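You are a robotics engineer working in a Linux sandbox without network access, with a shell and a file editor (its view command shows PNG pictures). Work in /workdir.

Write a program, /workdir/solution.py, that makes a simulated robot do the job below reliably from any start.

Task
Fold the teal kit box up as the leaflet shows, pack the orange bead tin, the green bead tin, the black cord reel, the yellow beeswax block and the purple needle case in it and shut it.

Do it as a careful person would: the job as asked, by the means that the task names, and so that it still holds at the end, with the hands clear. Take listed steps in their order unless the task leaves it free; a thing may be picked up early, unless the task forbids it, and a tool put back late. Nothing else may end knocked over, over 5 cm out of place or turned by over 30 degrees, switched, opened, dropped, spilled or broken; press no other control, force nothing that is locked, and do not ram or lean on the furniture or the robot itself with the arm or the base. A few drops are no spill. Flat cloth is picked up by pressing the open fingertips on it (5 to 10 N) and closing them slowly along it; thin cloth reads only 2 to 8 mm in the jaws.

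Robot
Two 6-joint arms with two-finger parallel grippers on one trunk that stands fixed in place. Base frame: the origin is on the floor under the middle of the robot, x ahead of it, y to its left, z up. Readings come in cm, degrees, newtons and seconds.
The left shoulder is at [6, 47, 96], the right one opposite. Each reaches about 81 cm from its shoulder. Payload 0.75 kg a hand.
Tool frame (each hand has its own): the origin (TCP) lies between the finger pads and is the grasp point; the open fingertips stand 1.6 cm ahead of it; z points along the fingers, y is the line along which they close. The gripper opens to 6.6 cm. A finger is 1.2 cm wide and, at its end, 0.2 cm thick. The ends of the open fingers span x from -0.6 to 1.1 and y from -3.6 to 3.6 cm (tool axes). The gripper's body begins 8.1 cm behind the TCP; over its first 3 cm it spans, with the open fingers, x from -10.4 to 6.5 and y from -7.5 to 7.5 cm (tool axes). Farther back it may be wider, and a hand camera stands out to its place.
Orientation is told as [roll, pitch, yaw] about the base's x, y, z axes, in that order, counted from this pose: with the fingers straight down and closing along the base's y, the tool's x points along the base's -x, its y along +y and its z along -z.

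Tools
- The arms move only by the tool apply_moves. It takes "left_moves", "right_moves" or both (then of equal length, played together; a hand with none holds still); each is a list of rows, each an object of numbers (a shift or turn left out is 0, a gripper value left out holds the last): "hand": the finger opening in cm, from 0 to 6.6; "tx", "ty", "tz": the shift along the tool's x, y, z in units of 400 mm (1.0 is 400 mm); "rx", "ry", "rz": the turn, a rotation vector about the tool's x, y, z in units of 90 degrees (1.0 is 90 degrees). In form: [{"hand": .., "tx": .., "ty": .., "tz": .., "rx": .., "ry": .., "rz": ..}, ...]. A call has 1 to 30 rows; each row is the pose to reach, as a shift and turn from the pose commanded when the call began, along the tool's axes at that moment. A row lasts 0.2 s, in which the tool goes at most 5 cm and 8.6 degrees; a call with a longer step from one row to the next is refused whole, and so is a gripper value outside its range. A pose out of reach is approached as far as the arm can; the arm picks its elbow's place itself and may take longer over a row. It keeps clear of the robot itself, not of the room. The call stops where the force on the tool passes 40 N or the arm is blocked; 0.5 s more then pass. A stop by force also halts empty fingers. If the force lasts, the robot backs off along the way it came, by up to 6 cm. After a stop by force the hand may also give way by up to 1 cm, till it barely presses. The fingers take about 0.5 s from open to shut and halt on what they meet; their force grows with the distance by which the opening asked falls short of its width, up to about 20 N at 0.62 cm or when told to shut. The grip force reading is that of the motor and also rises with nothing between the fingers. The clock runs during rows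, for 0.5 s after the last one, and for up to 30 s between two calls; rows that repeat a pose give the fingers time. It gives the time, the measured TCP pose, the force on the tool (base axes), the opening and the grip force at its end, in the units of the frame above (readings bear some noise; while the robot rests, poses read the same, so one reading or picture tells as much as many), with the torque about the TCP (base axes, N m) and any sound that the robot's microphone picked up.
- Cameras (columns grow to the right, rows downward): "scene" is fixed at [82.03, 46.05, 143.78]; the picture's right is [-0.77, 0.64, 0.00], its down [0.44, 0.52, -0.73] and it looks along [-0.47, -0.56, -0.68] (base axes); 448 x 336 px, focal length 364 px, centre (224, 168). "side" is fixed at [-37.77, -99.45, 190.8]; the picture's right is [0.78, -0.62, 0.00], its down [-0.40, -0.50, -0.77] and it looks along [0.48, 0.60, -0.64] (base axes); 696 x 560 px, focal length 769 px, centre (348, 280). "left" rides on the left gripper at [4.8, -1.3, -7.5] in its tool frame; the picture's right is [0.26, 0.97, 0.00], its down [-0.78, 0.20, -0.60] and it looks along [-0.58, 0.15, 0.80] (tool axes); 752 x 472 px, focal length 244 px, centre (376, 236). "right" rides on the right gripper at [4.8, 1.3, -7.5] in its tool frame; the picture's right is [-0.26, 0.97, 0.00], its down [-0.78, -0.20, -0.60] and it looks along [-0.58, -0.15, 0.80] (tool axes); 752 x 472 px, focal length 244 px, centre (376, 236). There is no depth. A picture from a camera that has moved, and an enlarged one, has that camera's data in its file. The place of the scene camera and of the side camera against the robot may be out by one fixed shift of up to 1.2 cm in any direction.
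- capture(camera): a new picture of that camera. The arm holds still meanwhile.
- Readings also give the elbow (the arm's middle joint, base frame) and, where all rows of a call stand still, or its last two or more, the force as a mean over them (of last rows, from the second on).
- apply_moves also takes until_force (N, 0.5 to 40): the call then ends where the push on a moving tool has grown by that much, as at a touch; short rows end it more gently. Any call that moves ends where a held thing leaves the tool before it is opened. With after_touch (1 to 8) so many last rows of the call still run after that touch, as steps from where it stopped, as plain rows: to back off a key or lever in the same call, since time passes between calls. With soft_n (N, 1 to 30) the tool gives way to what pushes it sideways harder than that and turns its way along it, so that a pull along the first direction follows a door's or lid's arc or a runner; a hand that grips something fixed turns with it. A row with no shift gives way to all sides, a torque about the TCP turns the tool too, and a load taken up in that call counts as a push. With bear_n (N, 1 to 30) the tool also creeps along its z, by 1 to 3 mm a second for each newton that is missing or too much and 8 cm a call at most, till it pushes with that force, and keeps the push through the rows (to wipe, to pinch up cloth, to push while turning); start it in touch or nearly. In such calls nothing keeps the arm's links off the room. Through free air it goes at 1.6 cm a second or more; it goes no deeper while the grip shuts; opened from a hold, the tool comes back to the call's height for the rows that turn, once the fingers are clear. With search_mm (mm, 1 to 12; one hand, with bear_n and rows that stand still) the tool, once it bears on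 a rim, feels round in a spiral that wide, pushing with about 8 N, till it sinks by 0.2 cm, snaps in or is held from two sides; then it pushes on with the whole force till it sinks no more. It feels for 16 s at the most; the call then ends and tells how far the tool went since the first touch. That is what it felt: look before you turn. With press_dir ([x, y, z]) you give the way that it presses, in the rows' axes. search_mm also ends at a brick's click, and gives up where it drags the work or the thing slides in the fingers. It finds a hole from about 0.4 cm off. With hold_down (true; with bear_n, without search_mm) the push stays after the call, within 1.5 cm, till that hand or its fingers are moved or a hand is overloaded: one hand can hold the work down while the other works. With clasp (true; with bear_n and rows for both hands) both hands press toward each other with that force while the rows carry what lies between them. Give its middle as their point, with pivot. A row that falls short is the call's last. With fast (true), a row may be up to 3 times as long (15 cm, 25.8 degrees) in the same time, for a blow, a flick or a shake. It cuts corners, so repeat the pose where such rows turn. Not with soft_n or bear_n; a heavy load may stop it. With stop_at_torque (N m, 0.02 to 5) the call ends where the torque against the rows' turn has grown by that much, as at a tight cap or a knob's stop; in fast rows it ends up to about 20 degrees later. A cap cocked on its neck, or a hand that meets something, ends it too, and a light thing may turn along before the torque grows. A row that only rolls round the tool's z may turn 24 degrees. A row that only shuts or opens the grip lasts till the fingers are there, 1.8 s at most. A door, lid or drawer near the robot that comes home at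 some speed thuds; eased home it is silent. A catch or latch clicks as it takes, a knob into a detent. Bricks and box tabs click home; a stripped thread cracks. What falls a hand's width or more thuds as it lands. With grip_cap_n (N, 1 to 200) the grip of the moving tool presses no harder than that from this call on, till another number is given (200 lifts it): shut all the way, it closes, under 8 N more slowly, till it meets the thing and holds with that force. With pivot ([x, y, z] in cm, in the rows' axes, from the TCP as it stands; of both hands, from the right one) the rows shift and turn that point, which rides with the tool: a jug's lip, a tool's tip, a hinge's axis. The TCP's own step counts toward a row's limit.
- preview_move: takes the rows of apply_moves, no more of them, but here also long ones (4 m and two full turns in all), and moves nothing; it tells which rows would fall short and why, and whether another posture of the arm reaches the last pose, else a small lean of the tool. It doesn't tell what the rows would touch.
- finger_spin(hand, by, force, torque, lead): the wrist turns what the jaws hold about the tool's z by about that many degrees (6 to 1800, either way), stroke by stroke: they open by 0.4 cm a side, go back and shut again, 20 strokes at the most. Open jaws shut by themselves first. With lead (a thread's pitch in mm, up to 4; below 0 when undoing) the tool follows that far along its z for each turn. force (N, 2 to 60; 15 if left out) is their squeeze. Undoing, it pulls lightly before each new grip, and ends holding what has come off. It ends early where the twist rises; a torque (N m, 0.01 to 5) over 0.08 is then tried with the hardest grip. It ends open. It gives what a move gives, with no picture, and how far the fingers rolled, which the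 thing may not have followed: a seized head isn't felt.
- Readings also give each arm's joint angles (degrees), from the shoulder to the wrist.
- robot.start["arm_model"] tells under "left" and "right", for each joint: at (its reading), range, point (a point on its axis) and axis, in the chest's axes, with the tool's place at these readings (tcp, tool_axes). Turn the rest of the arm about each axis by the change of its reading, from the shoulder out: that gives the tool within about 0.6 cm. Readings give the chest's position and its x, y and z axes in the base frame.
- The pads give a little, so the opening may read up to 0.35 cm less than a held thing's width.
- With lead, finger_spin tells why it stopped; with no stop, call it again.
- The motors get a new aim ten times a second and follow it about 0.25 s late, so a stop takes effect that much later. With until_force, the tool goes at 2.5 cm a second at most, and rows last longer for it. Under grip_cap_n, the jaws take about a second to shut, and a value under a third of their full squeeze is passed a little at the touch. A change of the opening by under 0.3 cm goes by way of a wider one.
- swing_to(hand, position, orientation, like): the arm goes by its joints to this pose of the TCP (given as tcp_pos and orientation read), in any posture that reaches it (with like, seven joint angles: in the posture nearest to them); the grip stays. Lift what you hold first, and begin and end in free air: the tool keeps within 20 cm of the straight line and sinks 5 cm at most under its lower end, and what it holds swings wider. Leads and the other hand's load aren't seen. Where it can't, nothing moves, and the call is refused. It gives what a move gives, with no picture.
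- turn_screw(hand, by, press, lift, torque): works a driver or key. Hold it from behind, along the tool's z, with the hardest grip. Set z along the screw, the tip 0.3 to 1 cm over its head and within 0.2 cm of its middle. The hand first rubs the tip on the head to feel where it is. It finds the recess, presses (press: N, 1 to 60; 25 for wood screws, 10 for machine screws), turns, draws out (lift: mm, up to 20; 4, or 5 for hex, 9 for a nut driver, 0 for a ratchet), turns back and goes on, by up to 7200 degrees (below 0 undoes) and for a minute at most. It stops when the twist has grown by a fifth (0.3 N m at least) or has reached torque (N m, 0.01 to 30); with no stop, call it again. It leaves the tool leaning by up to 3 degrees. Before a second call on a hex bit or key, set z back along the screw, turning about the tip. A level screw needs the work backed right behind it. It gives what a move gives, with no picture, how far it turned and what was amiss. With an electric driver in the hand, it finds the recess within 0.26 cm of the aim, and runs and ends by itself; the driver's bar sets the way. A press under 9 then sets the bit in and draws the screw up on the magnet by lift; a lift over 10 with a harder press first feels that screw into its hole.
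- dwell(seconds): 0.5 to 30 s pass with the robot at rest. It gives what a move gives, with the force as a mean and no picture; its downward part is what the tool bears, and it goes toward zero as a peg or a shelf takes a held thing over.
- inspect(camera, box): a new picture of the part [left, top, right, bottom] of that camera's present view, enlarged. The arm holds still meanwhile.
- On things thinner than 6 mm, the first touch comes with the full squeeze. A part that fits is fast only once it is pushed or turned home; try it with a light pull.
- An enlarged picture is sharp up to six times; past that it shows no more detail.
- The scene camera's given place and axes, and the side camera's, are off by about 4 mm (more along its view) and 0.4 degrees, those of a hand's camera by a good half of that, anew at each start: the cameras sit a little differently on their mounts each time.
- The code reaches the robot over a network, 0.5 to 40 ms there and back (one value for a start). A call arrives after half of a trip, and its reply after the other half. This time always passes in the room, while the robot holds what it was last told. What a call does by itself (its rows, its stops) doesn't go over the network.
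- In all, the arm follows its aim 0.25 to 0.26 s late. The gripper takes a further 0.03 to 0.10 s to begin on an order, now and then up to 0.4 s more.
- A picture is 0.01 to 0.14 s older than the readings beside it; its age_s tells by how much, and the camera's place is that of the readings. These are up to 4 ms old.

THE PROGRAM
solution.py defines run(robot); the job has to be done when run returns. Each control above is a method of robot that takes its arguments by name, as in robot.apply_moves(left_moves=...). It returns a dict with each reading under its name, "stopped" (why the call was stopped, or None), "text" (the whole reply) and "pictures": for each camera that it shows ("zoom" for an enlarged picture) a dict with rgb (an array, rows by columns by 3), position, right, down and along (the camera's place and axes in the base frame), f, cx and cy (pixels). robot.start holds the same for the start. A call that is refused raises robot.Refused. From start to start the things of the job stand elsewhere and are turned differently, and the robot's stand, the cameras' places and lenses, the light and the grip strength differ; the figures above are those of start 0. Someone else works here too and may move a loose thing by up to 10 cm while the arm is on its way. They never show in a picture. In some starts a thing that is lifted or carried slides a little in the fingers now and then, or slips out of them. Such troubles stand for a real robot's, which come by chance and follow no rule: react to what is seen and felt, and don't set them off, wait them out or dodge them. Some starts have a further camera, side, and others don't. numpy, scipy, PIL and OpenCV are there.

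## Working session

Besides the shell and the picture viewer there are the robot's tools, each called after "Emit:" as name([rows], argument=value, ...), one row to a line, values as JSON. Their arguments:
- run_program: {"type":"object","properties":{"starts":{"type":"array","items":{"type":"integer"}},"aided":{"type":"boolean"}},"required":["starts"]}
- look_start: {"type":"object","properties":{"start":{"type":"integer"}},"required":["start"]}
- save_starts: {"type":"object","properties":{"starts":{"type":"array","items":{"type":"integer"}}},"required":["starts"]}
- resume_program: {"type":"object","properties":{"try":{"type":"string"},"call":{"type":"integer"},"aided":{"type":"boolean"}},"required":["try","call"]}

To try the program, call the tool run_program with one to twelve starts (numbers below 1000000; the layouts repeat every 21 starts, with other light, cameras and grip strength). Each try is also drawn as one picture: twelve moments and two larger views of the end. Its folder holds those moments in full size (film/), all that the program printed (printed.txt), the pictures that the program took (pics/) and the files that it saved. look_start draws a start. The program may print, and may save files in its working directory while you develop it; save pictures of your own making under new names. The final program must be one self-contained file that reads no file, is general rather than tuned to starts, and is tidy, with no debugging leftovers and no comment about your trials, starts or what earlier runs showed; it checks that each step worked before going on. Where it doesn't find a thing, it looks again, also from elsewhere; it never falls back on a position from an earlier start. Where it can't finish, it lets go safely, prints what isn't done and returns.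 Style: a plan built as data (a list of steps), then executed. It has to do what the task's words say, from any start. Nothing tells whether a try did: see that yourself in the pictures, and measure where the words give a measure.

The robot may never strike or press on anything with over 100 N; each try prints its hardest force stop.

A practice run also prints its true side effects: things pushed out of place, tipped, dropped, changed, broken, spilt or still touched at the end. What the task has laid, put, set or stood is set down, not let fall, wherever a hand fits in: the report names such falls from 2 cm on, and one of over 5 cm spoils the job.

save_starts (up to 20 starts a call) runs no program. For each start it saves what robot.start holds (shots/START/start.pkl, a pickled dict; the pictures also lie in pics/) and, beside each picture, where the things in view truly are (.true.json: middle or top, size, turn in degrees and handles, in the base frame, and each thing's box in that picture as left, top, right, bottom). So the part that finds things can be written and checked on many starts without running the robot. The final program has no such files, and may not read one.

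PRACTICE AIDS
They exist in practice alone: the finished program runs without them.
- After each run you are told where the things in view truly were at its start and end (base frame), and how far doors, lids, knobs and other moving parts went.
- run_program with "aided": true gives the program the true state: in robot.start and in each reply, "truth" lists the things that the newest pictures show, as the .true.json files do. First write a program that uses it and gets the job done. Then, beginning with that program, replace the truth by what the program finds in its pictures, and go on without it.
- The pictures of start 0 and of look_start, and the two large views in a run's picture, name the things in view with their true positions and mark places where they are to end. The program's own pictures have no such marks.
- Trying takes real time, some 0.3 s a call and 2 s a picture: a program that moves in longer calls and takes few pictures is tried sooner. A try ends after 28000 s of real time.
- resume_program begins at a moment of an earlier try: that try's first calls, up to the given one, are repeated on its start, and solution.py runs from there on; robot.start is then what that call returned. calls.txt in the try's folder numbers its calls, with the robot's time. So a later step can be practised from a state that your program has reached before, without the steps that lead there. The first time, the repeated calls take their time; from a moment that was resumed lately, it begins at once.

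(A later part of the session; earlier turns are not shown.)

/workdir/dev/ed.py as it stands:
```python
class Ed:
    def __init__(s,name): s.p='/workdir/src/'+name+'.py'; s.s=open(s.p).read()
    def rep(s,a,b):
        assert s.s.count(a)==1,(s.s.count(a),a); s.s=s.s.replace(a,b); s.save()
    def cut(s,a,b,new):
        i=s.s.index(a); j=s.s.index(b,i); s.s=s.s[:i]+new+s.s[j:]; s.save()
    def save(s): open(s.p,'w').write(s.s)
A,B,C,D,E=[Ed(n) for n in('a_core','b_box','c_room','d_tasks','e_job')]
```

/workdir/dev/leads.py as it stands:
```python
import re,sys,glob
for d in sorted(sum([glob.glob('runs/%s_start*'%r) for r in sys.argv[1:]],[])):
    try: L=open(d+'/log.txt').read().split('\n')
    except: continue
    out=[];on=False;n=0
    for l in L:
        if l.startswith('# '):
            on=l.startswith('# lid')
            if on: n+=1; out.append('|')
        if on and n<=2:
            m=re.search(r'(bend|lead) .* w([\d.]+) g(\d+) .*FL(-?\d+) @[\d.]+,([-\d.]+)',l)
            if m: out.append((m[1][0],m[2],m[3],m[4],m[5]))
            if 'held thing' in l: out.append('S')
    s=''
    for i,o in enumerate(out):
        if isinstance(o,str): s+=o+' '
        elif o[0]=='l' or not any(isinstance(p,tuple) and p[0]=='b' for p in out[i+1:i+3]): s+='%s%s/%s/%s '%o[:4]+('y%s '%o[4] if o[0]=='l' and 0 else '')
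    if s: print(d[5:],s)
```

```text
truly, parts that move: teal kit box back wall turns from 90 (shut) to 0 (open) degrees: -0 at the start, -0.3 to 87.3 on the way, 87.3 at the end; teal kit box lid turns from 90 (shut) to 0 (open) degrees: -0 at the start, -0.3 to 95.9 on the way, 95.8 at the end; teal kit box left back ear turns from 90 (shut) to 0 (open) degrees: 0 at the start, -23.6 to 172 on the way, 89.4 at the end; teal kit box left lid wing turns from 90 (shut) to 0 (open) degrees: 0 at the start, 0 to 172 on the way, 96.8 at the end; teal kit box left side turns from 90 (shut) to 0 (open) degrees: 0 at the start, 0 to 144.7 on the way, 89.8 at the end; teal kit box right back ear turns from 90 (shut) to 0 (open) degrees: 0 at the start, -26.3 to 172 on the way, 89.4 at the end; teal kit box right lid wing turns from 90 (shut) to 0 (open) degrees: 0 at the start, 0 to 172 on the way, 101.4 at the end; teal kit box right side turns from 90 (shut) to 0 (open) degrees: 0 at the start, 0 to 145.4 on the way, 90.4 at the end
LS17 LS34 LS68 LS83 RS20 RS68 RS79 RS85 LF76 RF79 LB72 RB78 WT1 WT9 WT23 WT44 WT66 FW32 IW96 RB104 LW33 LW68 LW100 RW33 RW68 RW97 LB104 RW102 FL30 FL67 BW38 yellow+ purple+ orange+ green+ black+ ! bent+ LID25 LID91 | calls 927 t 1584 real 1551 cpu 55

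start 55: the program ran to its end; ended at 2026 s after 1296 calls; force stops 1, the hardest at 44 N; side effects: none; picture: runs/104_start55/film.png
truly, at the start (base frame, cm): teal kit box middle [29.0, 26.6, 74.1], turned -111.0 degrees; orange bead tin middle [30.7, 2.8, 75.0], turned -114.0 degrees; teal kit box inside top [29.2, 26.5, 74.3], turned -111.0 degrees; green bead tin middle [37.9, 1.5, 75.0], turned 101.0 degrees; black cord reel middle [54.2, 1.9, 75.1], turned 154.0 degrees; yellow beeswax block middle [34.3, -5.1, 74.9], turned -125.0 degrees; purple needle case middle [26.8, 8.4, 74.8], turned -6.0 degrees; teal kit box right lid wing middle [41.3, 11.4, 74.1], turned to 0.0 degrees (shut 90.0, open 0.0); teal kit box right back ear middle [33.1, 13.4, 74.1], turned to 0.0 degrees (shut 90.0, open 0.0); teal kit box right side middle [25.1, 16.5, 74.1], turned to 0.0 degrees (shut 90.0, open 0.0); teal kit box left back ear middle [40.8, 33.6, 74.1], turned to 0.0 degrees (shut 90.0, open 0.0); teal kit box left lid wing middle [48.3, 29.6, 74.1], turned to 0.0 degrees (shut 90.0, open 0.0); teal kit box back wall middle [37.0, 23.5, 74.1], turned to -0.0 degrees (shut 90.0, open 0.0); teal kit box lid middle [44.5, 20.6, 74.1], turned to -0.0 degrees (shut 90.0, open 0.0); teal kit box left side middle [32.9, 36.7, 74.1], turned to 0.0 degrees (shut 90.0, open 0.0); teal kit box lid flap middle [51.6, 17.9, 74.1], turned to 0.0 degrees (shut 90.0, open 0.0)
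truly, at the end (base frame, cm): teal kit box middle [34.6, 14.5, 74.2], turned -10.0 degrees; orange bead tin middle [31.8, 14.2, 75.3], turned -63.0 degrees; teal kit box inside top [34.6, 14.6, 74.3], turned -10.0 degrees; green bead tin middle [39.5, 15.0, 75.3], turned 109.0 degrees; black cord reel middle [36.8, 12.3, 75.4], turned -91.0 degrees; yellow beeswax block middle [33.2, 10.6, 75.2], turned 174.0 degrees; purple needle case middle [38.4, 9.9, 75.2], turned 4.0 degrees; teal kit box lid flap middle [37.4, 30.9, 87.2], turned to 61.8 degrees (shut 90.0, open 0.0); teal kit box right lid wing middle [44.7, 25.6, 82.2], turned to 93.3 degrees (shut 90.0, open 0.0); teal kit box lid middle [36.9, 28.0, 81.0], turned to 21.2 degrees (shut 90.0, open 0.0); teal kit box left lid wing middle [28.8, 28.3, 82.2], turned to 96.2 degrees (shut 90.0, open 0.0); teal kit box right back ear middle [41.7, 18.9, 76.2], turned to 103.0 degrees (shut 90.0, open 0.0); teal kit box back wall middle [36.0, 22.6, 75.3], turned to 30.7 degrees (shut 90.0, open 0.0); teal kit box right side middle [43.1, 13.0, 76.3], turned to 91.6 degrees (shut 90.0, open 0.0); teal kit box left back ear middle [29.4, 20.9, 76.3], turned to 102.9 degrees (shut 90.0, open 0.0); box leaflet middle [74.7, 20.5, 87.3], turned -89.0 degrees
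truly, parts that move: teal kit box right lid wing turns from 90 (shut) to 0 (open) degrees: 0 at the start, 0 to 172 on the way, 93.3 at the end; teal kit box right back ear turns from 90 (shut) to 0 (open) degrees: 0 at the start, -37.3 to 172 on the way, 103 at the end; teal kit box right side turns from 90 (shut) to 0 (open) degrees: 0 at the start, 0 to 148.6 on the way, 91.6 at the end; teal kit box left back ear turns from 90 (shut) to 0 (open) degrees: 0 at the start, -33.9 to 172 on the way, 102.9 at the end; teal kit box left lid wing turns from 90 (shut) to 0 (open) degrees: 0 at the start, 0 to 172 on the way, 96.2 at the end; teal kit box back wall turns from 90 (shut) to 0 (open) degrees: -0 at the start, -0.4 to 53 on the way, 30.7 at the end; teal kit box lid turns from 90 (shut) to 0 (open) degrees: -0 at the start, -8.1 to 87.6 on the way, 21.2 at the end; teal kit box left side turns from 90 (shut) to 0 (open) degrees: 0 at the start, 0 to 147.8 on the way, 90.5 at the end
! LS24 LS68 LS81 LS88 RS20 RS35 RS68 RS80 RS88 LF78 RF80 LB76 RB75 WT2 WT21 WT37 WT53 FW33 IW96 RB103 LW33 LW68 LW91 RW34 RW68 RW98 LB104 FL30 FL68 BW31 yellow+ purple+ ! orange- orange+ green+ black+ ! bent- LID56 ! bent+ LID2 ! bent- LID24 ! bent- LID23 bent+ LID27 ! bent- LID23 TROUBLE the lid doesn't stay as it should | calls 1296 t 2026 real 2192 cpu 69

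start 56: the program ran to its end; ended at 2156 s after 1332 calls; force stops 0; side effects: none; picture: runs/104_start56/film.png
truly, at the start (base frame, cm): teal kit box middle [34.4, 11.7, 74.1], turned -104.0 degrees; orange bead tin middle [36.0, -17.4, 75.0], turned -5.0 degrees; teal kit box inside top [34.6, 11.6, 74.3], turned -104.0 degrees; green bead tin middle [54.9, -18.4, 75.0], turned 14.0 degrees; black cord reel middle [27.7, -5.8, 75.1], turned -71.0 degrees; yellow beeswax block middle [27.3, -20.0, 74.9], turned 158.0 degrees; purple needle case middle [47.9, -20.7, 74.8], turned 73.0 degrees; teal kit box right side middle [31.9, 1.2, 74.1], turned to 0.0 degrees (shut 90.0, open 0.0); teal kit box back wall middle [42.8, 9.7, 74.1], turned to -0.0 degrees (shut 90.0, open 0.0); teal kit box right back ear middle [40.2, -0.8, 74.1], turned to 0.0 degrees (shut 90.0, open 0.0); teal kit box front wall middle [26.1, 13.7, 74.1], turned to -0.0 degrees (shut 90.0, open 0.0); teal kit box right front ear middle [23.4, 3.2, 74.1], turned to -0.0 degrees (shut 90.0, open 0.0); teal kit box wall top middle [23.7, 14.3, 74.1], turned to -0.0 degrees (shut 90.0, open 0.0); teal kit box lid middle [50.6, 7.8, 74.1], turned to -0.0 degrees (shut 90.0, open 0.0); teal kit box right lid wing middle [48.6, -1.8, 74.1], turned to 0.0 degrees (shut 90.0, open 0.0); teal kit box inner wall middle [21.3, 14.8, 74.1], turned to 0.0 degrees (shut 90.0, open 0.0)
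truly, at the end (base frame, cm): teal kit box middle [32.3, 4.0, 74.1], turned -33.0 degrees; orange bead tin middle [31.3, 5.5, 75.3], turned 2.0 degrees; teal kit box inside top [32.4, 4.1, 74.3], turned -33.0 degrees; green bead tin middle [35.8, 1.5, 75.3], turned -2.0 degrees; black cord reel middle [36.6, 5.1, 75.4], turned -68.0 degrees; yellow beeswax block middle [29.1, 2.4, 75.2], turned 153.0 degrees; purple needle case middle [34.5, -1.5, 75.1], turned 143.0 degrees; teal kit box lid flap middle [40.9, 17.3, 87.8], turned to 59.8 degrees (shut 90.0, open 0.0); teal kit box left lid wing middle [32.2, 18.5, 82.5], turned to 96.8 degrees (shut 90.0, open 0.0); teal kit box lid middle [39.5, 15.2, 81.4], turned to 24.2 degrees (shut 90.0, open 0.0); teal kit box wall top middle [29.0, -1.2, 78.4], turned to 91.9 degrees (shut 90.0, open 0.0); teal kit box left side middle [25.0, 8.7, 76.3], turned to 89.3 degrees (shut 90.0, open 0.0); teal kit box left back ear middle [30.0, 12.0, 76.3], turned to 103.2 degrees (shut 90.0, open 0.0); teal kit box right lid wing middle [45.6, 9.9, 82.5], turned to 97.8 degrees (shut 90.0, open 0.0); teal kit box left front ear middle [24.0, 2.1, 76.3], turned to 89.5 degrees (shut 90.0, open 0.0); teal kit box inner wall middle [29.2, -0.8, 76.3], turned to 87.2 degrees (shut 90.0, open 0.0)
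truly, parts that move: teal kit box right side turns from 90 (shut) to 0 (open) degrees: 0 at the start, 0 to 140.6 on the way, 90.8 at the end; teal kit box back wall turns from 90 (shut) to 0 (open) degrees: -0 at the start, -0.5 to 50.2 on the way, 32.3 at the end; teal kit box right back ear turns from 90 (shut) to 0 (open) degrees: 0 at the start, -14.4 to 172 on the way, 103.3 at the end; teal kit box front wall turns from 90 (shut) to 0 (open) degrees: -0 at the start, -0.2 to 94.2 on the way, 89.3 at the end; teal kit box right front ear turns from 90 (shut) to 0 (open) degrees: -0 at the start, -14.5 to 138.1 on the way, 89.6 at the end; teal kit box wall top turns from 90 (shut) to 0 (open) degrees: -0 at the start, -0 to 111.1 on the way, 91.9 at the end; teal kit box lid turns from 90 (shut) to 0 (open) degrees: -0 at the start, -0.3 to 106.2 on the way, 24.2 at the end; teal kit box right lid wing turns from 90 (shut) to 0 (open) degrees: 0 at the start, 0 to 172 on the way, 97.8 at the end
LS28 LS68 LS82 RS27 RS68 RS79 RS82 LF80 RF74 LB81 RB76 WT-2 WT10 WT26 WT57 FW31 IW96 LB104 RB104 LW58 LW98 RW35 RW68 RW97 FL-1 FL32 FL67 BW36 yellow- yellow+ purple- ! purple- purple+ orange+ green+ black+ ! bent- LID23 bent- LID25 bent+ LID25 bent+ LID25 bent+ LID25 bent+ LID26 TROUBLE the lid doesn't stay as it should | calls 1332 t 2156 real 2366 cpu 64

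start 57: the program ran to its end; ended at 1442 s after 867 calls; force stops 2, the hardest at 50 N; side effects: none; picture: runs/104_start57/film.png
truly, at the start (base frame, cm): teal kit box middle [40.9, 18.7, 74.1], turned -87.0 degrees; orange bead tin middle [48.4, -0.9, 75.0], turned 73.0 degrees; teal kit box inside top [41.1, 18.7, 74.3], turned -87.0 degrees; green bead tin middle [27.9, -3.4, 75.0], turned 67.0 degrees; black cord reel middle [56.8, 4.0, 75.1], turned -36.0 degrees; yellow beeswax block middle [26.7, 5.0, 74.9], turned -111.0 degrees; purple needle case middle [45.9, -9.6, 74.8], turned 73.0 degrees; teal kit box left side middle [40.3, 29.5, 74.1], turned to 0.0 degrees (shut 90.0, open 0.0); teal kit box left front ear middle [31.5, 28.9, 74.1], turned to -0.0 degrees (shut 90.0, open 0.0); teal kit box front wall middle [32.4, 18.1, 74.1], turned to -0.0 degrees (shut 90.0, open 0.0); teal kit box wall top middle [29.9, 18.0, 74.1], turned to -0.0 degrees (shut 90.0, open 0.0); teal kit box left back ear middle [48.8, 29.9, 74.1], turned to 0.0 degrees (shut 90.0, open 0.0); teal kit box back wall middle [49.5, 19.2, 74.1], turned to -0.0 degrees (shut 90.0, open 0.0); teal kit box inner wall middle [27.4, 17.8, 74.1], turned to 0.0 degrees (shut 90.0, open 0.0); teal kit box right side middle [41.6, 7.9, 74.1], turned to 0.0 degrees (shut 90.0, open 0.0); teal kit box right front ear middle [32.8, 7.4, 74.1], turned to -0.0 degrees (shut 90.0, open 0.0)
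truly, at the end (base frame, cm): teal kit box middle [33.4, 12.0, 74.2], turned -10.0 degrees; orange bead tin middle [30.0, 14.1, 75.3], turned 49.0 degrees; teal kit box inside top [33.5, 12.2, 74.3], turned -10.0 degrees; green bead tin middle [38.9, 13.0, 75.3], turned -90.0 degrees; black cord reel middle [34.3, 14.8, 75.4], turned -11.0 degrees; yellow beeswax block middle [29.4, 10.6, 75.2], turned -10.0 degrees; purple needle case middle [36.1, 9.6, 75.2], turned 172.0 degrees; teal kit box right back ear middle [40.5, 16.9, 76.2], turned to 91.9 degrees (shut 90.0, open 0.0); teal kit box right lid wing middle [41.4, 11.2, 76.5], turned to 97.3 degrees (shut 90.0, open 0.0); teal kit box back wall middle [34.5, 18.4, 76.3], turned to 87.4 degrees (shut 90.0, open 0.0); teal kit box right side middle [41.9, 10.6, 76.3], turned to 91.7 degrees (shut 90.0, open 0.0); teal kit box lid middle [33.6, 12.7, 78.1], turned to 95.7 degrees (shut 90.0, open 0.0); teal kit box left back ear middle [28.4, 18.9, 76.2], turned to 92.0 degrees (shut 90.0, open 0.0); teal kit box right front ear middle [38.2, 5.0, 76.2], turned to 89.6 degrees (shut 90.0, open 0.0); teal kit box wall top middle [32.4, 6.0, 78.4], turned to 95.1 degrees (shut 90.0, open 0.0); teal kit box lid flap middle [32.6, 6.8, 76.1], turned to 83.8 degrees (shut 90.0, open 0.0)
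truly, parts that move: teal kit box left side turns from 90 (shut) to 0 (open) degrees: 0 at the start, 0 to 142.6 on the way, 91.7 at the end; teal kit box left front ear turns from 90 (shut) to 0 (open) degrees: -0 at the start, -18.7 to 140.1 on the way, 89.6 at the end; teal kit box front wall turns from 90 (shut) to 0 (open) degrees: -0 at the start, -0.3 to 92.8 on the way, 89.3 at the end; teal kit box wall top turns from 90 (shut) to 0 (open) degrees: -0 at the start, -0 to 118.8 on the way, 95.1 at the end; teal kit box left back ear turns from 90 (shut) to 0 (open) degrees: 0 at the start, -18.6 to 172 on the way, 92 at the end; teal kit box back wall turns from 90 (shut) to 0 (open) degrees: -0 at the start, -0.2 to 87.4 on the way, 87.4 at the end; teal kit box inner wall turns from 90 (shut) to 0 (open) degrees: 0 at the start, -3.8 to 107.8 on the way, 83.9 at the end; teal kit box right side turns from 90 (shut) to 0 (open) degrees: 0 at the start, -0.1 to 139.4 on the way, 91.7 at the end
LS20 LS69 LS79 LS83 RS22 RS66 RS78 RS80 LF78 ! RF5 RF82 LB74 RB80 WT13 WT25 WT62 FW26 IW96 LB103 RB103 LW32 LW68 LW100 ! RW2 RW35 RW69 RW97 FL31 FL67 BW33 yellow+ purple- purple+ orange+ green+ black+ ! bent- LID23 LID91 | calls 867 t 1442 real 1441 cpu 39

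start 58: the program ran to its end; ended at 2062 s after 1275 calls; force stops 1, the hardest at 40 N; side effects: none; picture: runs/104_start58/film.png
truly, at the start (base frame, cm): teal kit box middle [34.0, 27.2, 74.1], turned -93.0 degrees; orange bead tin middle [36.5, -2.0, 75.0], turned 97.0 degrees; teal kit box inside top [34.2, 27.2, 74.3], turned -93.0 degrees; green bead tin middle [49.9, -5.3, 75.0], turned 43.0 degrees; black cord reel middle [29.8, -6.5, 75.1], turned 24.0 degrees; yellow beeswax block middle [34.2, 9.1, 74.9], turned -46.0 degrees; purple needle case middle [42.8, -1.6, 74.8], turned -100.0 degrees; teal kit box back wall middle [42.6, 26.8, 74.1], turned to -0.0 degrees (shut 90.0, open 0.0); teal kit box left back ear middle [43.0, 37.6, 74.1], turned to 0.0 degrees (shut 90.0, open 0.0); teal kit box lid middle [50.7, 26.4, 74.1], turned to -0.0 degrees (shut 90.0, open 0.0); teal kit box left lid wing middle [51.4, 36.2, 74.1], turned to 0.0 degrees (shut 90.0, open 0.0); teal kit box left side middle [34.5, 38.0, 74.1], turned to 0.0 degrees (shut 90.0, open 0.0); teal kit box lid flap middle [58.3, 26.1, 74.1], turned to 0.0 degrees (shut 90.0, open 0.0); teal kit box right back ear middle [42.1, 16.0, 74.1], turned to 0.0 degrees (shut 90.0, open 0.0); teal kit box right lid wing middle [50.5, 16.6, 74.1], turned to 0.0 degrees (shut 90.0, open 0.0); teal kit box right side middle [33.6, 16.4, 74.1], turned to 0.0 degrees (shut 90.0, open 0.0)
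truly, at the end (base frame, cm): teal kit box middle [33.4, 13.1, 74.1], turned -15.0 degrees; orange bead tin middle [31.2, 15.4, 75.3], turned 103.0 degrees; teal kit box inside top [33.4, 13.3, 74.3], turned -15.0 degrees; green bead tin middle [37.1, 13.8, 75.3], turned 170.0 degrees; black cord reel middle [36.2, 17.1, 75.4], turned -166.0 degrees; yellow beeswax block middle [30.4, 12.2, 75.2], turned 162.0 degrees; purple needle case middle [37.5, 10.6, 75.1], turned -22.0 degrees; teal kit box lid flap middle [37.5, 28.2, 87.6], turned to 61.8 degrees (shut 90.0, open 0.0); teal kit box left lid wing middle [28.9, 27.0, 82.2], turned to 97.8 degrees (shut 90.0, open 0.0); teal kit box wall top middle [31.8, 7.2, 78.4], turned to 90.8 degrees (shut 90.0, open 0.0); teal kit box lid middle [36.9, 26.0, 81.1], turned to 31.3 degrees (shut 90.0, open 0.0); teal kit box right lid wing middle [44.3, 22.8, 82.2], turned to 99.0 degrees (shut 90.0, open 0.0); teal kit box left front ear middle [26.0, 8.8, 76.3], turned to 89.6 degrees (shut 90.0, open 0.0); teal kit box left side middle [25.0, 15.4, 76.3], turned to 89.2 degrees (shut 90.0, open 0.0); teal kit box inner wall middle [31.9, 7.6, 76.3], turned to 88.2 degrees (shut 90.0, open 0.0); teal kit box front wall middle [31.7, 6.9, 76.3], turned to 89.3 degrees (shut 90.0, open 0.0)
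truly, parts that move: teal kit box back wall turns from 90 (shut) to 0 (open) degrees: -0 at the start, -0.3 to 59 on the way, 26.8 at the end; teal kit box left back ear turns from 90 (shut) to 0 (open) degrees: 0 at the start, -15.4 to 172 on the way, 103.2 at the end; teal kit box lid turns from 90 (shut) to 0 (open) degrees: -0 at the start, -0.4 to 121.2 on the way, 31.3 at the end; teal kit box left lid wing turns from 90 (shut) to 0 (open) degrees: 0 at the start, 0 to 172 on the way, 97.8 at the end; teal kit box left side turns from 90 (shut) to 0 (open) degrees: 0 at the start, 0 to 141.3 on the way, 89.2 at the end; teal kit box lid flap turns from 90 (shut) to 0 (open) degrees: 0 at the start, 0 to 160.2 on the way, 61.8 at the end; teal kit box right back ear turns from 90 (shut) to 0 (open) degrees: 0 at the start, -40.6 to 172 on the way, 103.4 at the end; teal kit box right lid wing turns from 90 (shut) to 0 (open) degrees: 0 at the start, 0 to 172 on the way, 99 at the end
LS24 LS68 LS80 LS83 RS20 RS67 RS78 RS89 LF80 RF76 ! LB79 RB73 WT9 WT22 WT64 FW27 IW96 LB103 RB104 LW24 LW68 LW98 RW31 RW69 RW99 FL35 FL65 BW39 yellow+ purple+ orange+ green+ black+ ! bent- LID23 ! bent- LID28 bent- LID32 bent- LID60 bent- LID37 bent- LID66 TROUBLE the lid doesn't stay as it should | calls 1275 t 2062 real 2231 cpu 64

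start 59: the program ran to its end; ended at 2034 s after 1254 calls; force stops 2, the hardest at 52 N; side effects: none; picture: runs/104_start59/film.png
truly, at the start (base frame, cm): teal kit box middle [36.7, 18.8, 74.1], turned -72.0 degrees; orange bead tin middle [35.0, 0.7, 75.0], turned -65.0 degrees; teal kit box inside top [36.9, 18.8, 74.3], turned -72.0 degrees; green bead tin middle [55.7, 1.8, 75.0], turned 150.0 degrees; black cord reel middle [38.3, -9.7, 75.1], turned 60.0 degrees; yellow beeswax block middle [28.9, -7.4, 74.9], turned 60.0 degrees; purple needle case middle [48.2, -5.2, 74.8], turned 25.0 degrees; teal kit box right front ear middle [31.6, 5.8, 74.1], turned to -0.0 degrees (shut 90.0, open 0.0); teal kit box right side middle [40.0, 8.5, 74.1], turned to 0.0 degrees (shut 90.0, open 0.0); teal kit box front wall middle [28.5, 16.2, 74.1], turned to -0.0 degrees (shut 90.0, open 0.0); teal kit box wall top middle [26.2, 15.4, 74.1], turned to -0.0 degrees (shut 90.0, open 0.0); teal kit box inner wall middle [23.8, 14.7, 74.1], turned to 0.0 degrees (shut 90.0, open 0.0); teal kit box left front ear middle [25.0, 26.4, 74.1], turned to -0.0 degrees (shut 90.0, open 0.0); teal kit box right back ear middle [48.1, 11.1, 74.1], turned to 0.0 degrees (shut 90.0, open 0.0); teal kit box left side middle [33.4, 29.1, 74.1], turned to 0.0 degrees (shut 90.0, open 0.0); teal kit box back wall middle [44.9, 21.4, 74.1], turned to -0.0 degrees (shut 90.0, open 0.0)
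truly, at the end (base frame, cm): teal kit box middle [37.8, 13.2, 74.1], turned -19.0 degrees; orange bead tin middle [35.0, 14.4, 75.3], turned -32.0 degrees; teal kit box inside top [37.9, 13.4, 74.3], turned -19.0 degrees; green bead tin middle [41.8, 12.1, 75.3], turned -114.0 degrees; black cord reel middle [39.3, 15.7, 75.4], turned -44.0 degrees; yellow beeswax block middle [33.9, 10.9, 75.2], turned 166.0 degrees; purple needle case middle [40.4, 9.4, 75.1], turned 150.0 degrees; teal kit box lid flap middle [43.3, 29.1, 86.8], turned to 61.7 degrees (shut 90.0, open 0.0); teal kit box left lid wing middle [34.5, 28.0, 81.6], turned to 99.4 degrees (shut 90.0, open 0.0); teal kit box lid middle [42.4, 26.4, 80.5], turned to 31.6 degrees (shut 90.0, open 0.0); teal kit box right lid wing middle [49.6, 22.8, 81.6], turned to 97.1 degrees (shut 90.0, open 0.0); teal kit box left back ear middle [33.7, 20.5, 76.3], turned to 103.4 degrees (shut 90.0, open 0.0); red warp roller middle [47.6, 54.0, 77.0], turned -90.0 degrees; teal kit box back wall middle [40.6, 21.2, 75.0], turned to 21.7 degrees (shut 90.0, open 0.0); teal kit box right back ear middle [45.6, 16.4, 76.3], turned to 103.4 degrees (shut 90.0, open 0.0); teal kit box left side middle [29.6, 16.1, 76.3], turned to 89.2 degrees (shut 90.0, open 0.0)
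truly, parts that move: teal kit box right front ear turns from 90 (shut) to 0 (open) degrees: -0 at the start, -14.4 to 139.3 on the way, 89.5 at the end; teal kit box right side turns from 90 (shut) to 0 (open) degrees: 0 at the start, 0 to 140.1 on the way, 89.6 at the end; teal kit box front wall turns from 90 (shut) to 0 (open) degrees: -0 at the start, -0.2 to 93.6 on the way, 89.3 at the end; teal kit box wall top turns from 90 (shut) to 0 (open) degrees: -0 at the start, -0 to 115.6 on the way, 91.1 at the end; teal kit box inner wall turns from 90 (shut) to 0 (open) degrees: 0 at the start, -4.2 to 108.4 on the way, 88 at the end; teal kit box left front ear turns from 90 (shut) to 0 (open) degrees: -0 at the start, -26.2 to 141.5 on the way, 89.5 at the end; teal kit box right back ear turns from 90 (shut) to 0 (open) degrees: 0 at the start, -14.4 to 172 on the way, 103.4 at the end; teal kit box left side turns from 90 (shut) to 0 (open) degrees: 0 at the start, 0 to 145.5 on the way, 89.2 at the end
LS23 LS68 LS83 RS28 RS68 RS78 RS81 LF78 RF78 LB80 RB80 WT1 WT-1 WT10 WT28 WT57 FW29 IW96 LB103 RB104 LW39 LW68 LW92 ! RW-0 RW38 RW66 RW96 FL32 FL67 ! BW1 BW33 yellow- yellow+ purple- purple+ orange+ green+ black+ LID78 ! bent+ LID26 ! bent- LID28 bent- LID42 bent- LID35 bent- LID34 TROUBLE the lid doesn't stay as it should | calls 1254 t 2034 real 2128 cpu 53

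start 60: the program ran to its end; ended at 1373 s after 807 calls; force stops 1, the hardest at 45 N; side effects: none; picture: runs/104_start60/film.png
truly, at the start (base frame, cm): teal kit box middle [44.6, 14.9, 74.1], turned -7.0 degrees; orange bead tin middle [31.3, -3.2, 75.0], turned 176.0 degrees; teal kit box inside top [44.6, 15.1, 74.3], turned -7.0 degrees; green bead tin middle [39.4, -6.4, 75.0], turned 30.0 degrees; black cord reel middle [47.3, -6.3, 75.1], turned 4.0 degrees; yellow beeswax block middle [61.9, 6.4, 74.9], turned 150.0 degrees; purple needle case middle [54.3, -7.3, 74.8], turned -5.0 degrees; teal kit box left front ear middle [32.8, 7.6, 74.1], turned to -0.0 degrees (shut 90.0, open 0.0); teal kit box left side middle [33.9, 16.3, 74.1], turned to 0.0 degrees (shut 90.0, open 0.0); teal kit box inner wall middle [42.9, 1.5, 74.1], turned to 0.0 degrees (shut 90.0, open 0.0); teal kit box left back ear middle [34.9, 24.7, 74.1], turned to 0.0 degrees (shut 90.0, open 0.0); teal kit box wall top middle [43.2, 4.0, 74.1], turned to 0.0 degrees (shut 90.0, open 0.0); teal kit box front wall middle [43.5, 6.4, 74.1], turned to -0.0 degrees (shut 90.0, open 0.0); teal kit box back wall middle [45.7, 23.5, 74.1], turned to -0.0 degrees (shut 90.0, open 0.0); teal kit box left lid wing middle [37.0, 32.9, 74.1], turned to 0.0 degrees (shut 90.0, open 0.0); teal kit box right front ear middle [54.2, 4.9, 74.1], turned to -0.0 degrees (shut 90.0, open 0.0)
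truly, at the end (base frame, cm): teal kit box middle [34.3, 17.5, 74.1], turned -1.0 degrees; orange bead tin middle [29.5, 19.2, 75.3], turned 25.0 degrees; teal kit box inside top [34.3, 17.6, 74.3], turned -1.0 degrees; green bead tin middle [38.4, 19.7, 75.3], turned 8.0 degrees; black cord reel middle [34.4, 19.6, 75.4], turned -109.0 degrees; yellow beeswax block middle [31.1, 15.6, 75.2], turned -1.0 degrees; purple needle case middle [37.2, 14.8, 75.1], turned -1.0 degrees; teal kit box right back ear middle [40.6, 23.2, 76.3], turned to 96.1 degrees (shut 90.0, open 0.0); teal kit box right lid wing middle [42.2, 17.8, 76.6], turned to 103.2 degrees (shut 90.0, open 0.0); teal kit box right side middle [43.0, 17.4, 76.3], turned to 89.9 degrees (shut 90.0, open 0.0); teal kit box back wall middle [34.4, 23.9, 76.3], turned to 88.1 degrees (shut 90.0, open 0.0); teal kit box lid middle [34.3, 18.1, 78.2], turned to 94.7 degrees (shut 90.0, open 0.0); teal kit box wall top middle [34.2, 11.4, 78.5], turned to 84.7 degrees (shut 90.0, open 0.0); teal kit box right front ear middle [40.2, 11.3, 76.3], turned to 89.5 degrees (shut 90.0, open 0.0); teal kit box left back ear middle [28.1, 23.4, 76.3], turned to 95.7 degrees (shut 90.0, open 0.0); teal kit box lid flap middle [34.3, 12.2, 76.1], turned to 85.0 degrees (shut 90.0, open 0.0)
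truly, parts that move: teal kit box left front ear turns from 90 (shut) to 0 (open) degrees: -0 at the start, -19.3 to 142.1 on the way, 89.5 at the end; teal kit box left side turns from 90 (shut) to 0 (open) degrees: 0 at the start, 0 to 142.8 on the way, 89.9 at the end; teal kit box inner wall turns from 90 (shut) to 0 (open) degrees: 0 at the start, -5.1 to 108.8 on the way, 94.3 at the end; teal kit box left back ear turns from 90 (shut) to 0 (open) degrees: 0 at the start, -19.2 to 172 on the way, 95.7 at the end; teal kit box wall top turns from 90 (shut) to 0 (open) degrees: 0 at the start, 0 to 118.5 on the way, 84.7 at the end; teal kit box front wall turns from 90 (shut) to 0 (open) degrees: -0 at the start, -0.3 to 93.5 on the way, 89.3 at the end; teal kit box back wall turns from 90 (shut) to 0 (open) degrees: -0 at the start, -1 to 88.1 on the way, 88.1 at the end; teal kit box left lid wing turns from 90 (shut) to 0 (open) degrees: 0 at the start, 0 to 172 on the way, 98.8 at the end
LS25 LS68 LS77 LS79 RS21 RS68 LS84 RS75 RS80 LF79 ! RF77 LB82 RB78 WT8 WT22 WT62 FW33 IW96 LB103 RB103 LW31 LW68 LW99 RW38 RW69 RW84 RW102 FL38 FL67 BW42 yellow+ purple- purple+ orange+ green+ black+ LID90 | calls 807 t 1373 real 1348 cpu 36

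start 61: the program ran to its end; ended at 62 s after 51 calls; force stops 0; side effects: none; picture: runs/104_start61/film.png
truly, at the start (base frame, cm): teal kit box middle [53.3, 17.4, 74.1], turned 3.0 degrees; orange bead tin middle [40.4, -2.3, 75.0], turned -172.0 degrees; teal kit box inside top [53.3, 17.6, 74.3], turned 3.0 degrees; green bead tin middle [50.9, -15.4, 75.0], turned 52.0 degrees; black cord reel middle [31.3, -6.4, 75.1], turned 82.0 degrees; yellow beeswax block middle [32.2, -16.3, 74.9], turned 11.0 degrees; purple needle case middle [54.1, -6.1, 74.8], turned -168.0 degrees; teal kit box left side middle [42.5, 16.8, 74.1], turned to 0.0 degrees (shut 90.0, open 0.0); teal kit box left back ear middle [42.0, 25.3, 74.1], turned to 0.0 degrees (shut 90.0, open 0.0); teal kit box left front ear middle [43.0, 8.0, 74.1], turned to -0.0 degrees (shut 90.0, open 0.0); teal kit box left lid wing middle [42.5, 33.7, 74.1], turned to 0.0 degrees (shut 90.0, open 0.0); teal kit box back wall middle [52.8, 26.0, 74.1], turned to 0.0 degrees (shut 90.0, open 0.0); teal kit box inner wall middle [54.1, 4.0, 74.1], turned to 0.0 degrees (shut 90.0, open 0.0); teal kit box front wall middle [53.8, 8.9, 74.1], turned to -0.0 degrees (shut 90.0, open 0.0); teal kit box lid middle [52.3, 34.0, 74.1], turned to 0.0 degrees (shut 90.0, open 0.0); teal kit box wall top middle [54.0, 6.4, 74.1], turned to 0.0 degrees (shut 90.0, open 0.0)
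truly, at the end (base frame, cm): teal kit box middle [49.5, 15.1, 74.2], turned 13.0 degrees; orange bead tin middle [40.4, -2.3, 75.0], turned -172.0 degrees; teal kit box inside top [49.5, 15.3, 74.3], turned 13.0 degrees; green bead tin middle [50.9, -15.4, 75.0], turned 52.0 degrees; black cord reel middle [31.3, -6.4, 75.1], turned 82.0 degrees; yellow beeswax block middle [32.2, -16.3, 74.9], turned 11.0 degrees; purple needle case middle [54.1, -6.1, 74.8], turned -168.0 degrees; teal kit box left side middle [39.0, 12.7, 74.2], turned to -0.0 degrees (shut 90.0, open 0.0); teal kit box left back ear middle [37.1, 21.0, 74.2], turned to 0.0 degrees (shut 90.0, open 0.0); teal kit box back wall middle [47.7, 23.5, 74.2], turned to 0.0 degrees (shut 90.0, open 0.0); teal kit box left front ear middle [40.9, 4.2, 74.2], turned to 0.1 degrees (shut 90.0, open 0.0); teal kit box left lid wing middle [36.3, 29.4, 74.2], turned to 0.0 degrees (shut 90.0, open 0.0); teal kit box lid middle [45.9, 31.3, 74.2], turned to -0.0 degrees (shut 90.0, open 0.0); teal kit box front wall middle [51.4, 6.7, 74.2], turned to -0.0 degrees (shut 90.0, open 0.0); teal kit box wall top middle [52.0, 4.3, 74.1], turned to 0.0 degrees (shut 90.0, open 0.0); teal kit box inner wall middle [52.5, 1.9, 74.1], turned to 0.0 degrees (shut 90.0, open 0.0)
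truly, parts that move: teal kit box left side turns from 90 (shut) to 0 (open) degrees: 0 at the start, 0 to 0 on the way, -0 at the end; teal kit box left back ear turns from 90 (shut) to 0 (open) degrees: 0 at the start, 0 to 0 on the way, 0 at the end; teal kit box left front ear turns from 90 (shut) to 0 (open) degrees: -0 at the start, -0 to 0.1 on the way, 0.1 at the end; teal kit box left lid wing turns from 90 (shut) to 0 (open) degrees: 0 at the start, 0 to 0 on the way, 0 at the end; teal kit box back wall turns from 90 (shut) to 0 (open) degrees: 0 at the start, 0 to 0.1 on the way, 0 at the end; teal kit box inner wall turns from 90 (shut) to 0 (open) degrees: 0 at the start, 0 to 0 on the way, 0 at the end; teal kit box front wall turns from 90 (shut) to 0 (open) degrees: -0 at the start, -0 to -0 on the way, -0 at the end; teal kit box lid turns from 90 (shut) to 0 (open) degrees: 0 at the start, 0 to 0 on the way, -0 at the end
LS0 CRASH ^
  File "solution.py", line 2048, in choose_route
    fresh += starts[-1:] * (in_vain < 2)
             ~~~~~~~~~~~~^~~~~~~~~~~~~~~
TypeError: can't multiply sequence by non-int of type 'numpy.bool'
 | calls 51 t 62 real 51 cpu 7
```

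```bash
cd /workdir && PYTHONPATH=dev python3 - <<'EOF'
from ed import *
E.rep("fresh += starts[-1:] * (in_vain < 2)","fresh += starts[-1:] if in_vain < 2 else []")
EOF
grep -n "\] \* (\|\] \* int\|\] \* bool" src/*.py | cut -c1-170; grep -h "^! " runs/104_start*/log.txt | cut -c1-110 | sed 's/row [0-9]*//' | sort | uniq -c | sort -rn; grep -c SHORT runs/104_start*/log.txt; python3 dev/leads.py 104
```

```text
src/b_box.py:64:            planes.append(bounds + bounds[-1:] * (8 - len(bounds)))
src/d_tasks.py:98:                         *[section.inner((-4.8, CARD), self.STEEP, 2.5)] * (self.peak > pinched)]}
src/d_tasks.py:545:        poses = [pose, *self.DETOUR, *[self.HALFWAY] * int(pose[0] < self.HALFWAY[0] - 10), self.TOP]
src/e_job.py:159:            guesses = search(Box([42, 18] + [0] * (STATE - 2)), [view, scene], 20)
src/e_job.py:182:                matches += [match] * int(share > 0.6)
src/e_job.py:262:                         for start in [prior] + [self.box] * (count > 0) for guess in search(start, self.views, 12, 30, 1)]
src/e_job.py:565:FLAT_DOUBT = np.array([20, 20, 30] + [0.01] * (STATE - 3))
      6 ! lid: the lid doesn't follow the fingers
      5 ! lid: forced
      2 ! back wall: the yellow beeswax block isn't in the hand
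      1 ! wall top: stopped in  (left hand): the force on the tool passed its limit at 45 N (the readings are fr
      1 ! right wing: stopped in  (left hand): the force on the tool passed its limit at 50 N (the readings are f
      1 ! right wing: stopped in  (left hand): the force on the tool passed its limit at 49 N (the readings are f
      1 ! right front ear: stopped in  (left hand): the force on the tool passed its limit at 45 N (the readings 
      1 ! right front ear: stopped in  (left hand): the force on the tool passed its limit at 44 N (the readings 
      1 ! right front ear: stopped in  (left hand): the force on the tool passed its limit at 40 N (the readings 
      1 ! purple needle case: the purple needle case isn't in the hand
      1 ! orange bead tin: the orange bead tin isn't in the hand
      1 ! lid: the flap's edge is caught on a finger
      1 ! lid: stopped in  (left hand): the force on the tool passed its limit at 52 N (the readings are from aft
      1 ! left side: stopped in  (left hand): the force on the tool passed its limit at 44 N (the readings are f
      1 ! left front ear: the yellow beeswax block can't be made out
      1 ! left back ear: stopped in  (left hand): the force on the tool passed its limit at 40 N (the readings a
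      1 ! inner wall: the inner wall doesn't come over
      1 ! inner wall: stopped in  (right hand): the force on the tool passed its limit at 40 N (the readings are 
      1 ! back wall: the black cord reel isn't in the hand
runs/104_start48/log.txt:0
runs/104_start53/log.txt:0
runs/104_start54/log.txt:0
runs/104_start55/log.txt:0
runs/104_start56/log.txt:0
runs/104_start57/log.txt:0
runs/104_start58/log.txt:2
runs/104_start59/log.txt:0
runs/104_start60/log.txt:0
runs/104_start61/log.txt:0
104_start48 | b2.39/5/131 S l2.01/2/145 l2.05/2/150 l2.08/3/150 l2.14/3/149 | b2.45/2/118 l2.45/2/110 l3.32/2/95 | | 
104_start53 | b2.42/2/117 l2.49/3/132 l2.48/3/130 l2.48/3/128 l2.49/3/127 
104_start54 | b2.42/1/124 l2.44/2/136 l2.48/2/135 l2.48/2/135 l2.48/3/134 | b2.72/1/121 l2.52/2/122 l2.50/2/118 l2.48/2/117 l2.48/2/116 
104_start55 | b2.41/1/121 S l2.07/2/126 l2.07/3/128 l2.07/3/125 l2.07/2/124 S S S S S | S S S b2.82/24/80 | | | | 
104_start56 | b2.44/2/115 l2.51/3/130 l2.48/3/122 l2.48/4/117 l2.46/2/115 | b2.74/1/101 l1.96/2/100 l1.91/0/94 l1.91/1/90 S l1.93/1/78 | | | | 
104_start57 | b2.42/2/118 l2.26/3/140 l1.94/4/144 S l2.33/3/127 l2.33/2/127 | b2.50/2/117 l2.47/1/107 l2.62/2/107 l2.54/1/104 l2.52/1/102 
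104_start58 | S b2.43/1/120 l2.51/4/133 l2.48/2/131 l2.49/3/130 l2.51/4/128 | b2.40/1/116 l2.44/2/116 l4.44/5/90 | | | | 
104_start59 | b2.49/1/117 l2.57/4/132 l2.56/3/126 l2.53/2/121 l2.54/3/120 S | | | | | 
104_start60 | b2.44/2/120 l2.48/3/124 l2.44/2/115 l2.44/1/111 l2.44/2/107 S 
```

```bash
cd /workdir && awk '/^# lid/{p=1} p' runs/104_start56/log.txt | grep -v " end \| look \| lift \| reach \| grip " | sed 's/LS[0-9]* LF.*@/@/; s/FW.*IW[0-9]*//' | head -75 | tail -62 | cut -c1-150
```

```text
  766 lead 158 [[-10.63,6.68],[-8.56,8.04]] w2.48 g4 F2/-3 | BW37 LID67 FL117 @37.8,15.8,-11 t0
  769 lead 168 [[-10.84,4.78],[-9.06,6.47]] w2.46 g2 F3/-3 | BW37 LID78 FL115 @37.8,15.8,-11 t0
  770 forced [[-10.45,5.11],[-9.33,6.18]] w1.54 g6 F3/-4 | BW37 LID79 FL133 @37.8,15.9,-11 t0
! lid: forced
# bent flap call 781 t=1309
  781 route [34.0,4.0,-30.0] 1.52 7.77 1 w6.53 g0 F-2/1 | BW50 LID45 FL78 @37.7,14.7,-10 t0
  797 hold [-0.22,0.17,0.25] 25.00 w0.21 g33 F25/2 | BW50 LID45 FL78 @32.8,3.4,-28 t0
  805 raised [[-2.63,17.44],[-2.51,17.58]] w0.18 g33 F-7/24 | BW50 LID19 FL40 @32.7,4.0,-28 t4
= est  BW30 LID23 FL60 @32.4,4.1,-32
= tru  BW32 LID21 FL61 @32.1,3.8,-32 t0
= est  BW30 LID23 FL60 @32.4,4.1,-32
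= tru  BW32 LID21 FL61 @32.1,3.8,-32 t0
# lid call 816 t=1370
  816 route [34.0,16.0,0.0] 2.56 7.80 1 w6.58 g0 F-1/-2 | BW32 LID21 FL61 @32.1,3.8,-32 t0
  833 hold [-0.09,-0.05,-0.19] 20.90 w3.50 g0 F21/2 | BW32 LID21 FL61 @33.8,15.5,-1 t0
  839 over [[-2.93,17.39],[1.83,12.81]] w6.60 g0 F3/20 | BW32 LID39 FL61 @33.8,15.5,-1 t0
  844 bend [[-1.07,16.28],[1.79,13.42]] w4.05 g0 F-5/19 | BW32 LID40 FL77 @33.8,15.5,-1 t0
  846 bend [[-1.3,15.82],[1.87,13.3]] w4.05 g0 F-4/19 | BW32 LID40 FL79 @33.8,15.5,-1 t0
  847 bend [[-1.31,15.34],[1.69,13.29]] w3.63 g1 F-2/20 | BW32 LID43 FL86 @33.8,15.5,-1 t0
  849 bend [[-1.14,14.88],[1.57,13.23]] w3.17 g0 F2/19 | BW32 LID49 FL89 @33.8,15.5,-1 t0
  851 bend [[-0.85,14.25],[1.59,12.87]] w2.81 g1 F2/20 | BW32 LID53 FL100 @33.8,15.5,-1 t0
  853 bend [[-0.45,14.08],[1.89,12.66]] w2.74 g1 F3/20 | BW32 LID57 FL101 @33.8,15.5,-1 t0
  855 gentle [[-0.12,13.8],[1.55,12.78]] w1.96 g3 F5/20 | BW32 LID60 FL112 @33.8,15.5,-1 t0
  859 lead 126 [[-7.14,11.44],[-5.18,11.51]] w1.96 g2 F0/19 | BW32 LID71 FL100 @33.8,15.5,-1 t0
  860 lead 144 [[-9.26,9.1],[-7.46,9.74]] w1.91 g0 F1/19 | BW32 LID79 FL94 @33.8,15.5,-1 t0
  862 lead 158 [[-10.19,6.85],[-8.59,7.9]] w1.91 g1 F2/-3 | BW32 LID90 FL90 @33.8,15.5,-1 t0
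  STOP stopped in row 4 (left hand): the held thing left the tool; the commanded pose is now the measured one
  867 lead 168 [[-10.55,5.13],[-9.15,6.47]] w1.93 g1 F6/-1 | BW32 LID98 FL78 @33.6,15.7,-1 t0
  869 home [[-11.84,4.59],[-9.05,5.46]] w2.92 g0 F-1/0 | BW32 LID99 FL77 @33.6,15.7,-1 t0
  871 home [[-12.59,5.03],[-8.97,5.15]] w3.63 g1 F1/0 | BW32 LID100 FL77 @33.6,15.7,-1 t0
  873 home [[-12.87,5.71],[-9.33,4.91]] w3.63 g1 F8/0 | BW32 LID100 FL77 @33.7,15.5,-1 t0
  876 pressed [[-13.0,5.24],[-9.56,4.43]] w3.54 g0 F15/1 | BW32 LID100 FL77 @33.7,15.5,-1 t0
# bent flap call 883 t=1468
  883 route [34.0,4.0,-30.0] 1.52 7.80 1 w6.60 g0 F3/1 | BW39 LID60 FL77 @33.5,15.6,-1 t0
  900 hold [-0.36,0.2,0.28] 24.30 w0.21 g33 F24/1 | BW37 LID60 FL77 @32.9,3.4,-27 t0
  908 raised [[-2.51,17.33],[-2.4,17.47]] w0.18 g33 F-6/24 | BW37 LID20 FL40 @32.8,4.2,-28 t4
= est  BW30 LID25 FL60 @32.4,4.2,-32
= tru  BW32 LID23 FL61 @32.0,3.9,-33 t0
= est  BW30 LID25 FL60 @32.4,4.2,-32
= tru  BW32 LID23 FL61 @32.0,3.9,-33 t0
# lid call 919 t=1530
  919 route [34.0,16.0,0.0] 2.56 7.80 1 w6.60 g0 F-1/-2 | BW32 LID23 FL61 @32.0,3.9,-33 t0
  938 hold [-0.12,-0.07,-0.18] 19.50 w3.47 g0 F20/1 | BW31 LID23 FL61 @33.7,15.8,-1 t0
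  943 over [[-2.58,17.57],[2.17,12.99]] w6.60 g0 F-5/20 | BW31 LID43 FL61 @33.7,15.8,-1 t0
  947 bend [[-0.71,16.17],[2.08,13.27]] w4.03 g0 F-3/19 | BW31 LID46 FL77 @33.7,15.8,-1 t0
  949 bend [[-0.95,15.55],[2.2,13.03]] w4.03 g0 F-4/19 | BW31 LID46 FL79 @33.7,15.8,-1 t0
  950 bend [[-0.93,14.99],[2.07,12.94]] w3.63 g0 F-3/19 | BW31 LID50 FL86 @33.7,15.8,-1 t0
  952 bend [[-0.71,14.55],[2.05,12.89]] w3.22 g0 F1/19 | BW31 LID54 FL90 @33.7,15.8,-1 t0
  954 bend [[-0.45,13.92],[2.02,12.54]] w2.83 g0 F1/19 | BW31 LID60 FL99 @33.7,15.8,-1 t0
  956 bend [[-0.09,13.66],[2.01,12.37]] w2.46 g1 F5/19 | BW31 LID67 FL98 @33.7,15.8,-1 t0
  957 gentle [[-0.08,13.65],[2.02,12.36]] w2.46 g0 F4/19 | BW31 LID67 FL98 @33.7,15.8,-1 t0
  960 lead 126 [[-6.56,11.39],[-4.48,11.48]] w2.09 g2 F2/19 | BW31 LID75 FL98 @33.7,15.8,-1 t0
  STOP stopped in row 8 (left hand): the held thing left the tool; the commanded pose is now the measured one
  966 lead 144 [[-9.51,9.34],[-7.64,10.0]] w1.98 g0 F1/18 | BW31 LID82 FL77 @33.8,15.6,-2 t0
  969 lead 158 [[-10.3,6.88],[-8.65,7.97]] w1.98 g1 F3/-4 | BW31 LID93 FL78 @33.8,15.6,-2 t0
  972 lead 168 [[-10.51,5.08],[-9.08,6.45]] w1.98 g0 F4/-3 | BW31 LID101 FL80 @33.8,15.6,-2 t0
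  974 home [[-11.74,4.53],[-8.96,5.42]] w2.92 g1 F-2/-3 | BW31 LID104 FL77 @33.7,15.6,-2 t0
  975 home [[-12.7,5.13],[-9.04,5.25]] w3.66 g2 F4/-4 | BW31 LID105 FL77 @33.7,15.3,-1 t0
  977 home [[-12.9,5.85],[-9.38,5.05]] w3.61 g0 F12/-3 | BW31 LID105 FL69 @33.8,15.2,-1 t0
  980 pressed [[-13.07,5.05],[-9.64,4.26]] w3.52 g0 F15/-3 | BW31 LID106 FL70 @33.8,15.2,-1 t0
# bent flap call 987 t=1626
  987 route [34.0,4.0,-30.0] 1.52 7.80 1 w6.60 g0 F2/2 | BW37 LID63 FL72 @33.7,15.4,-2 t0
```

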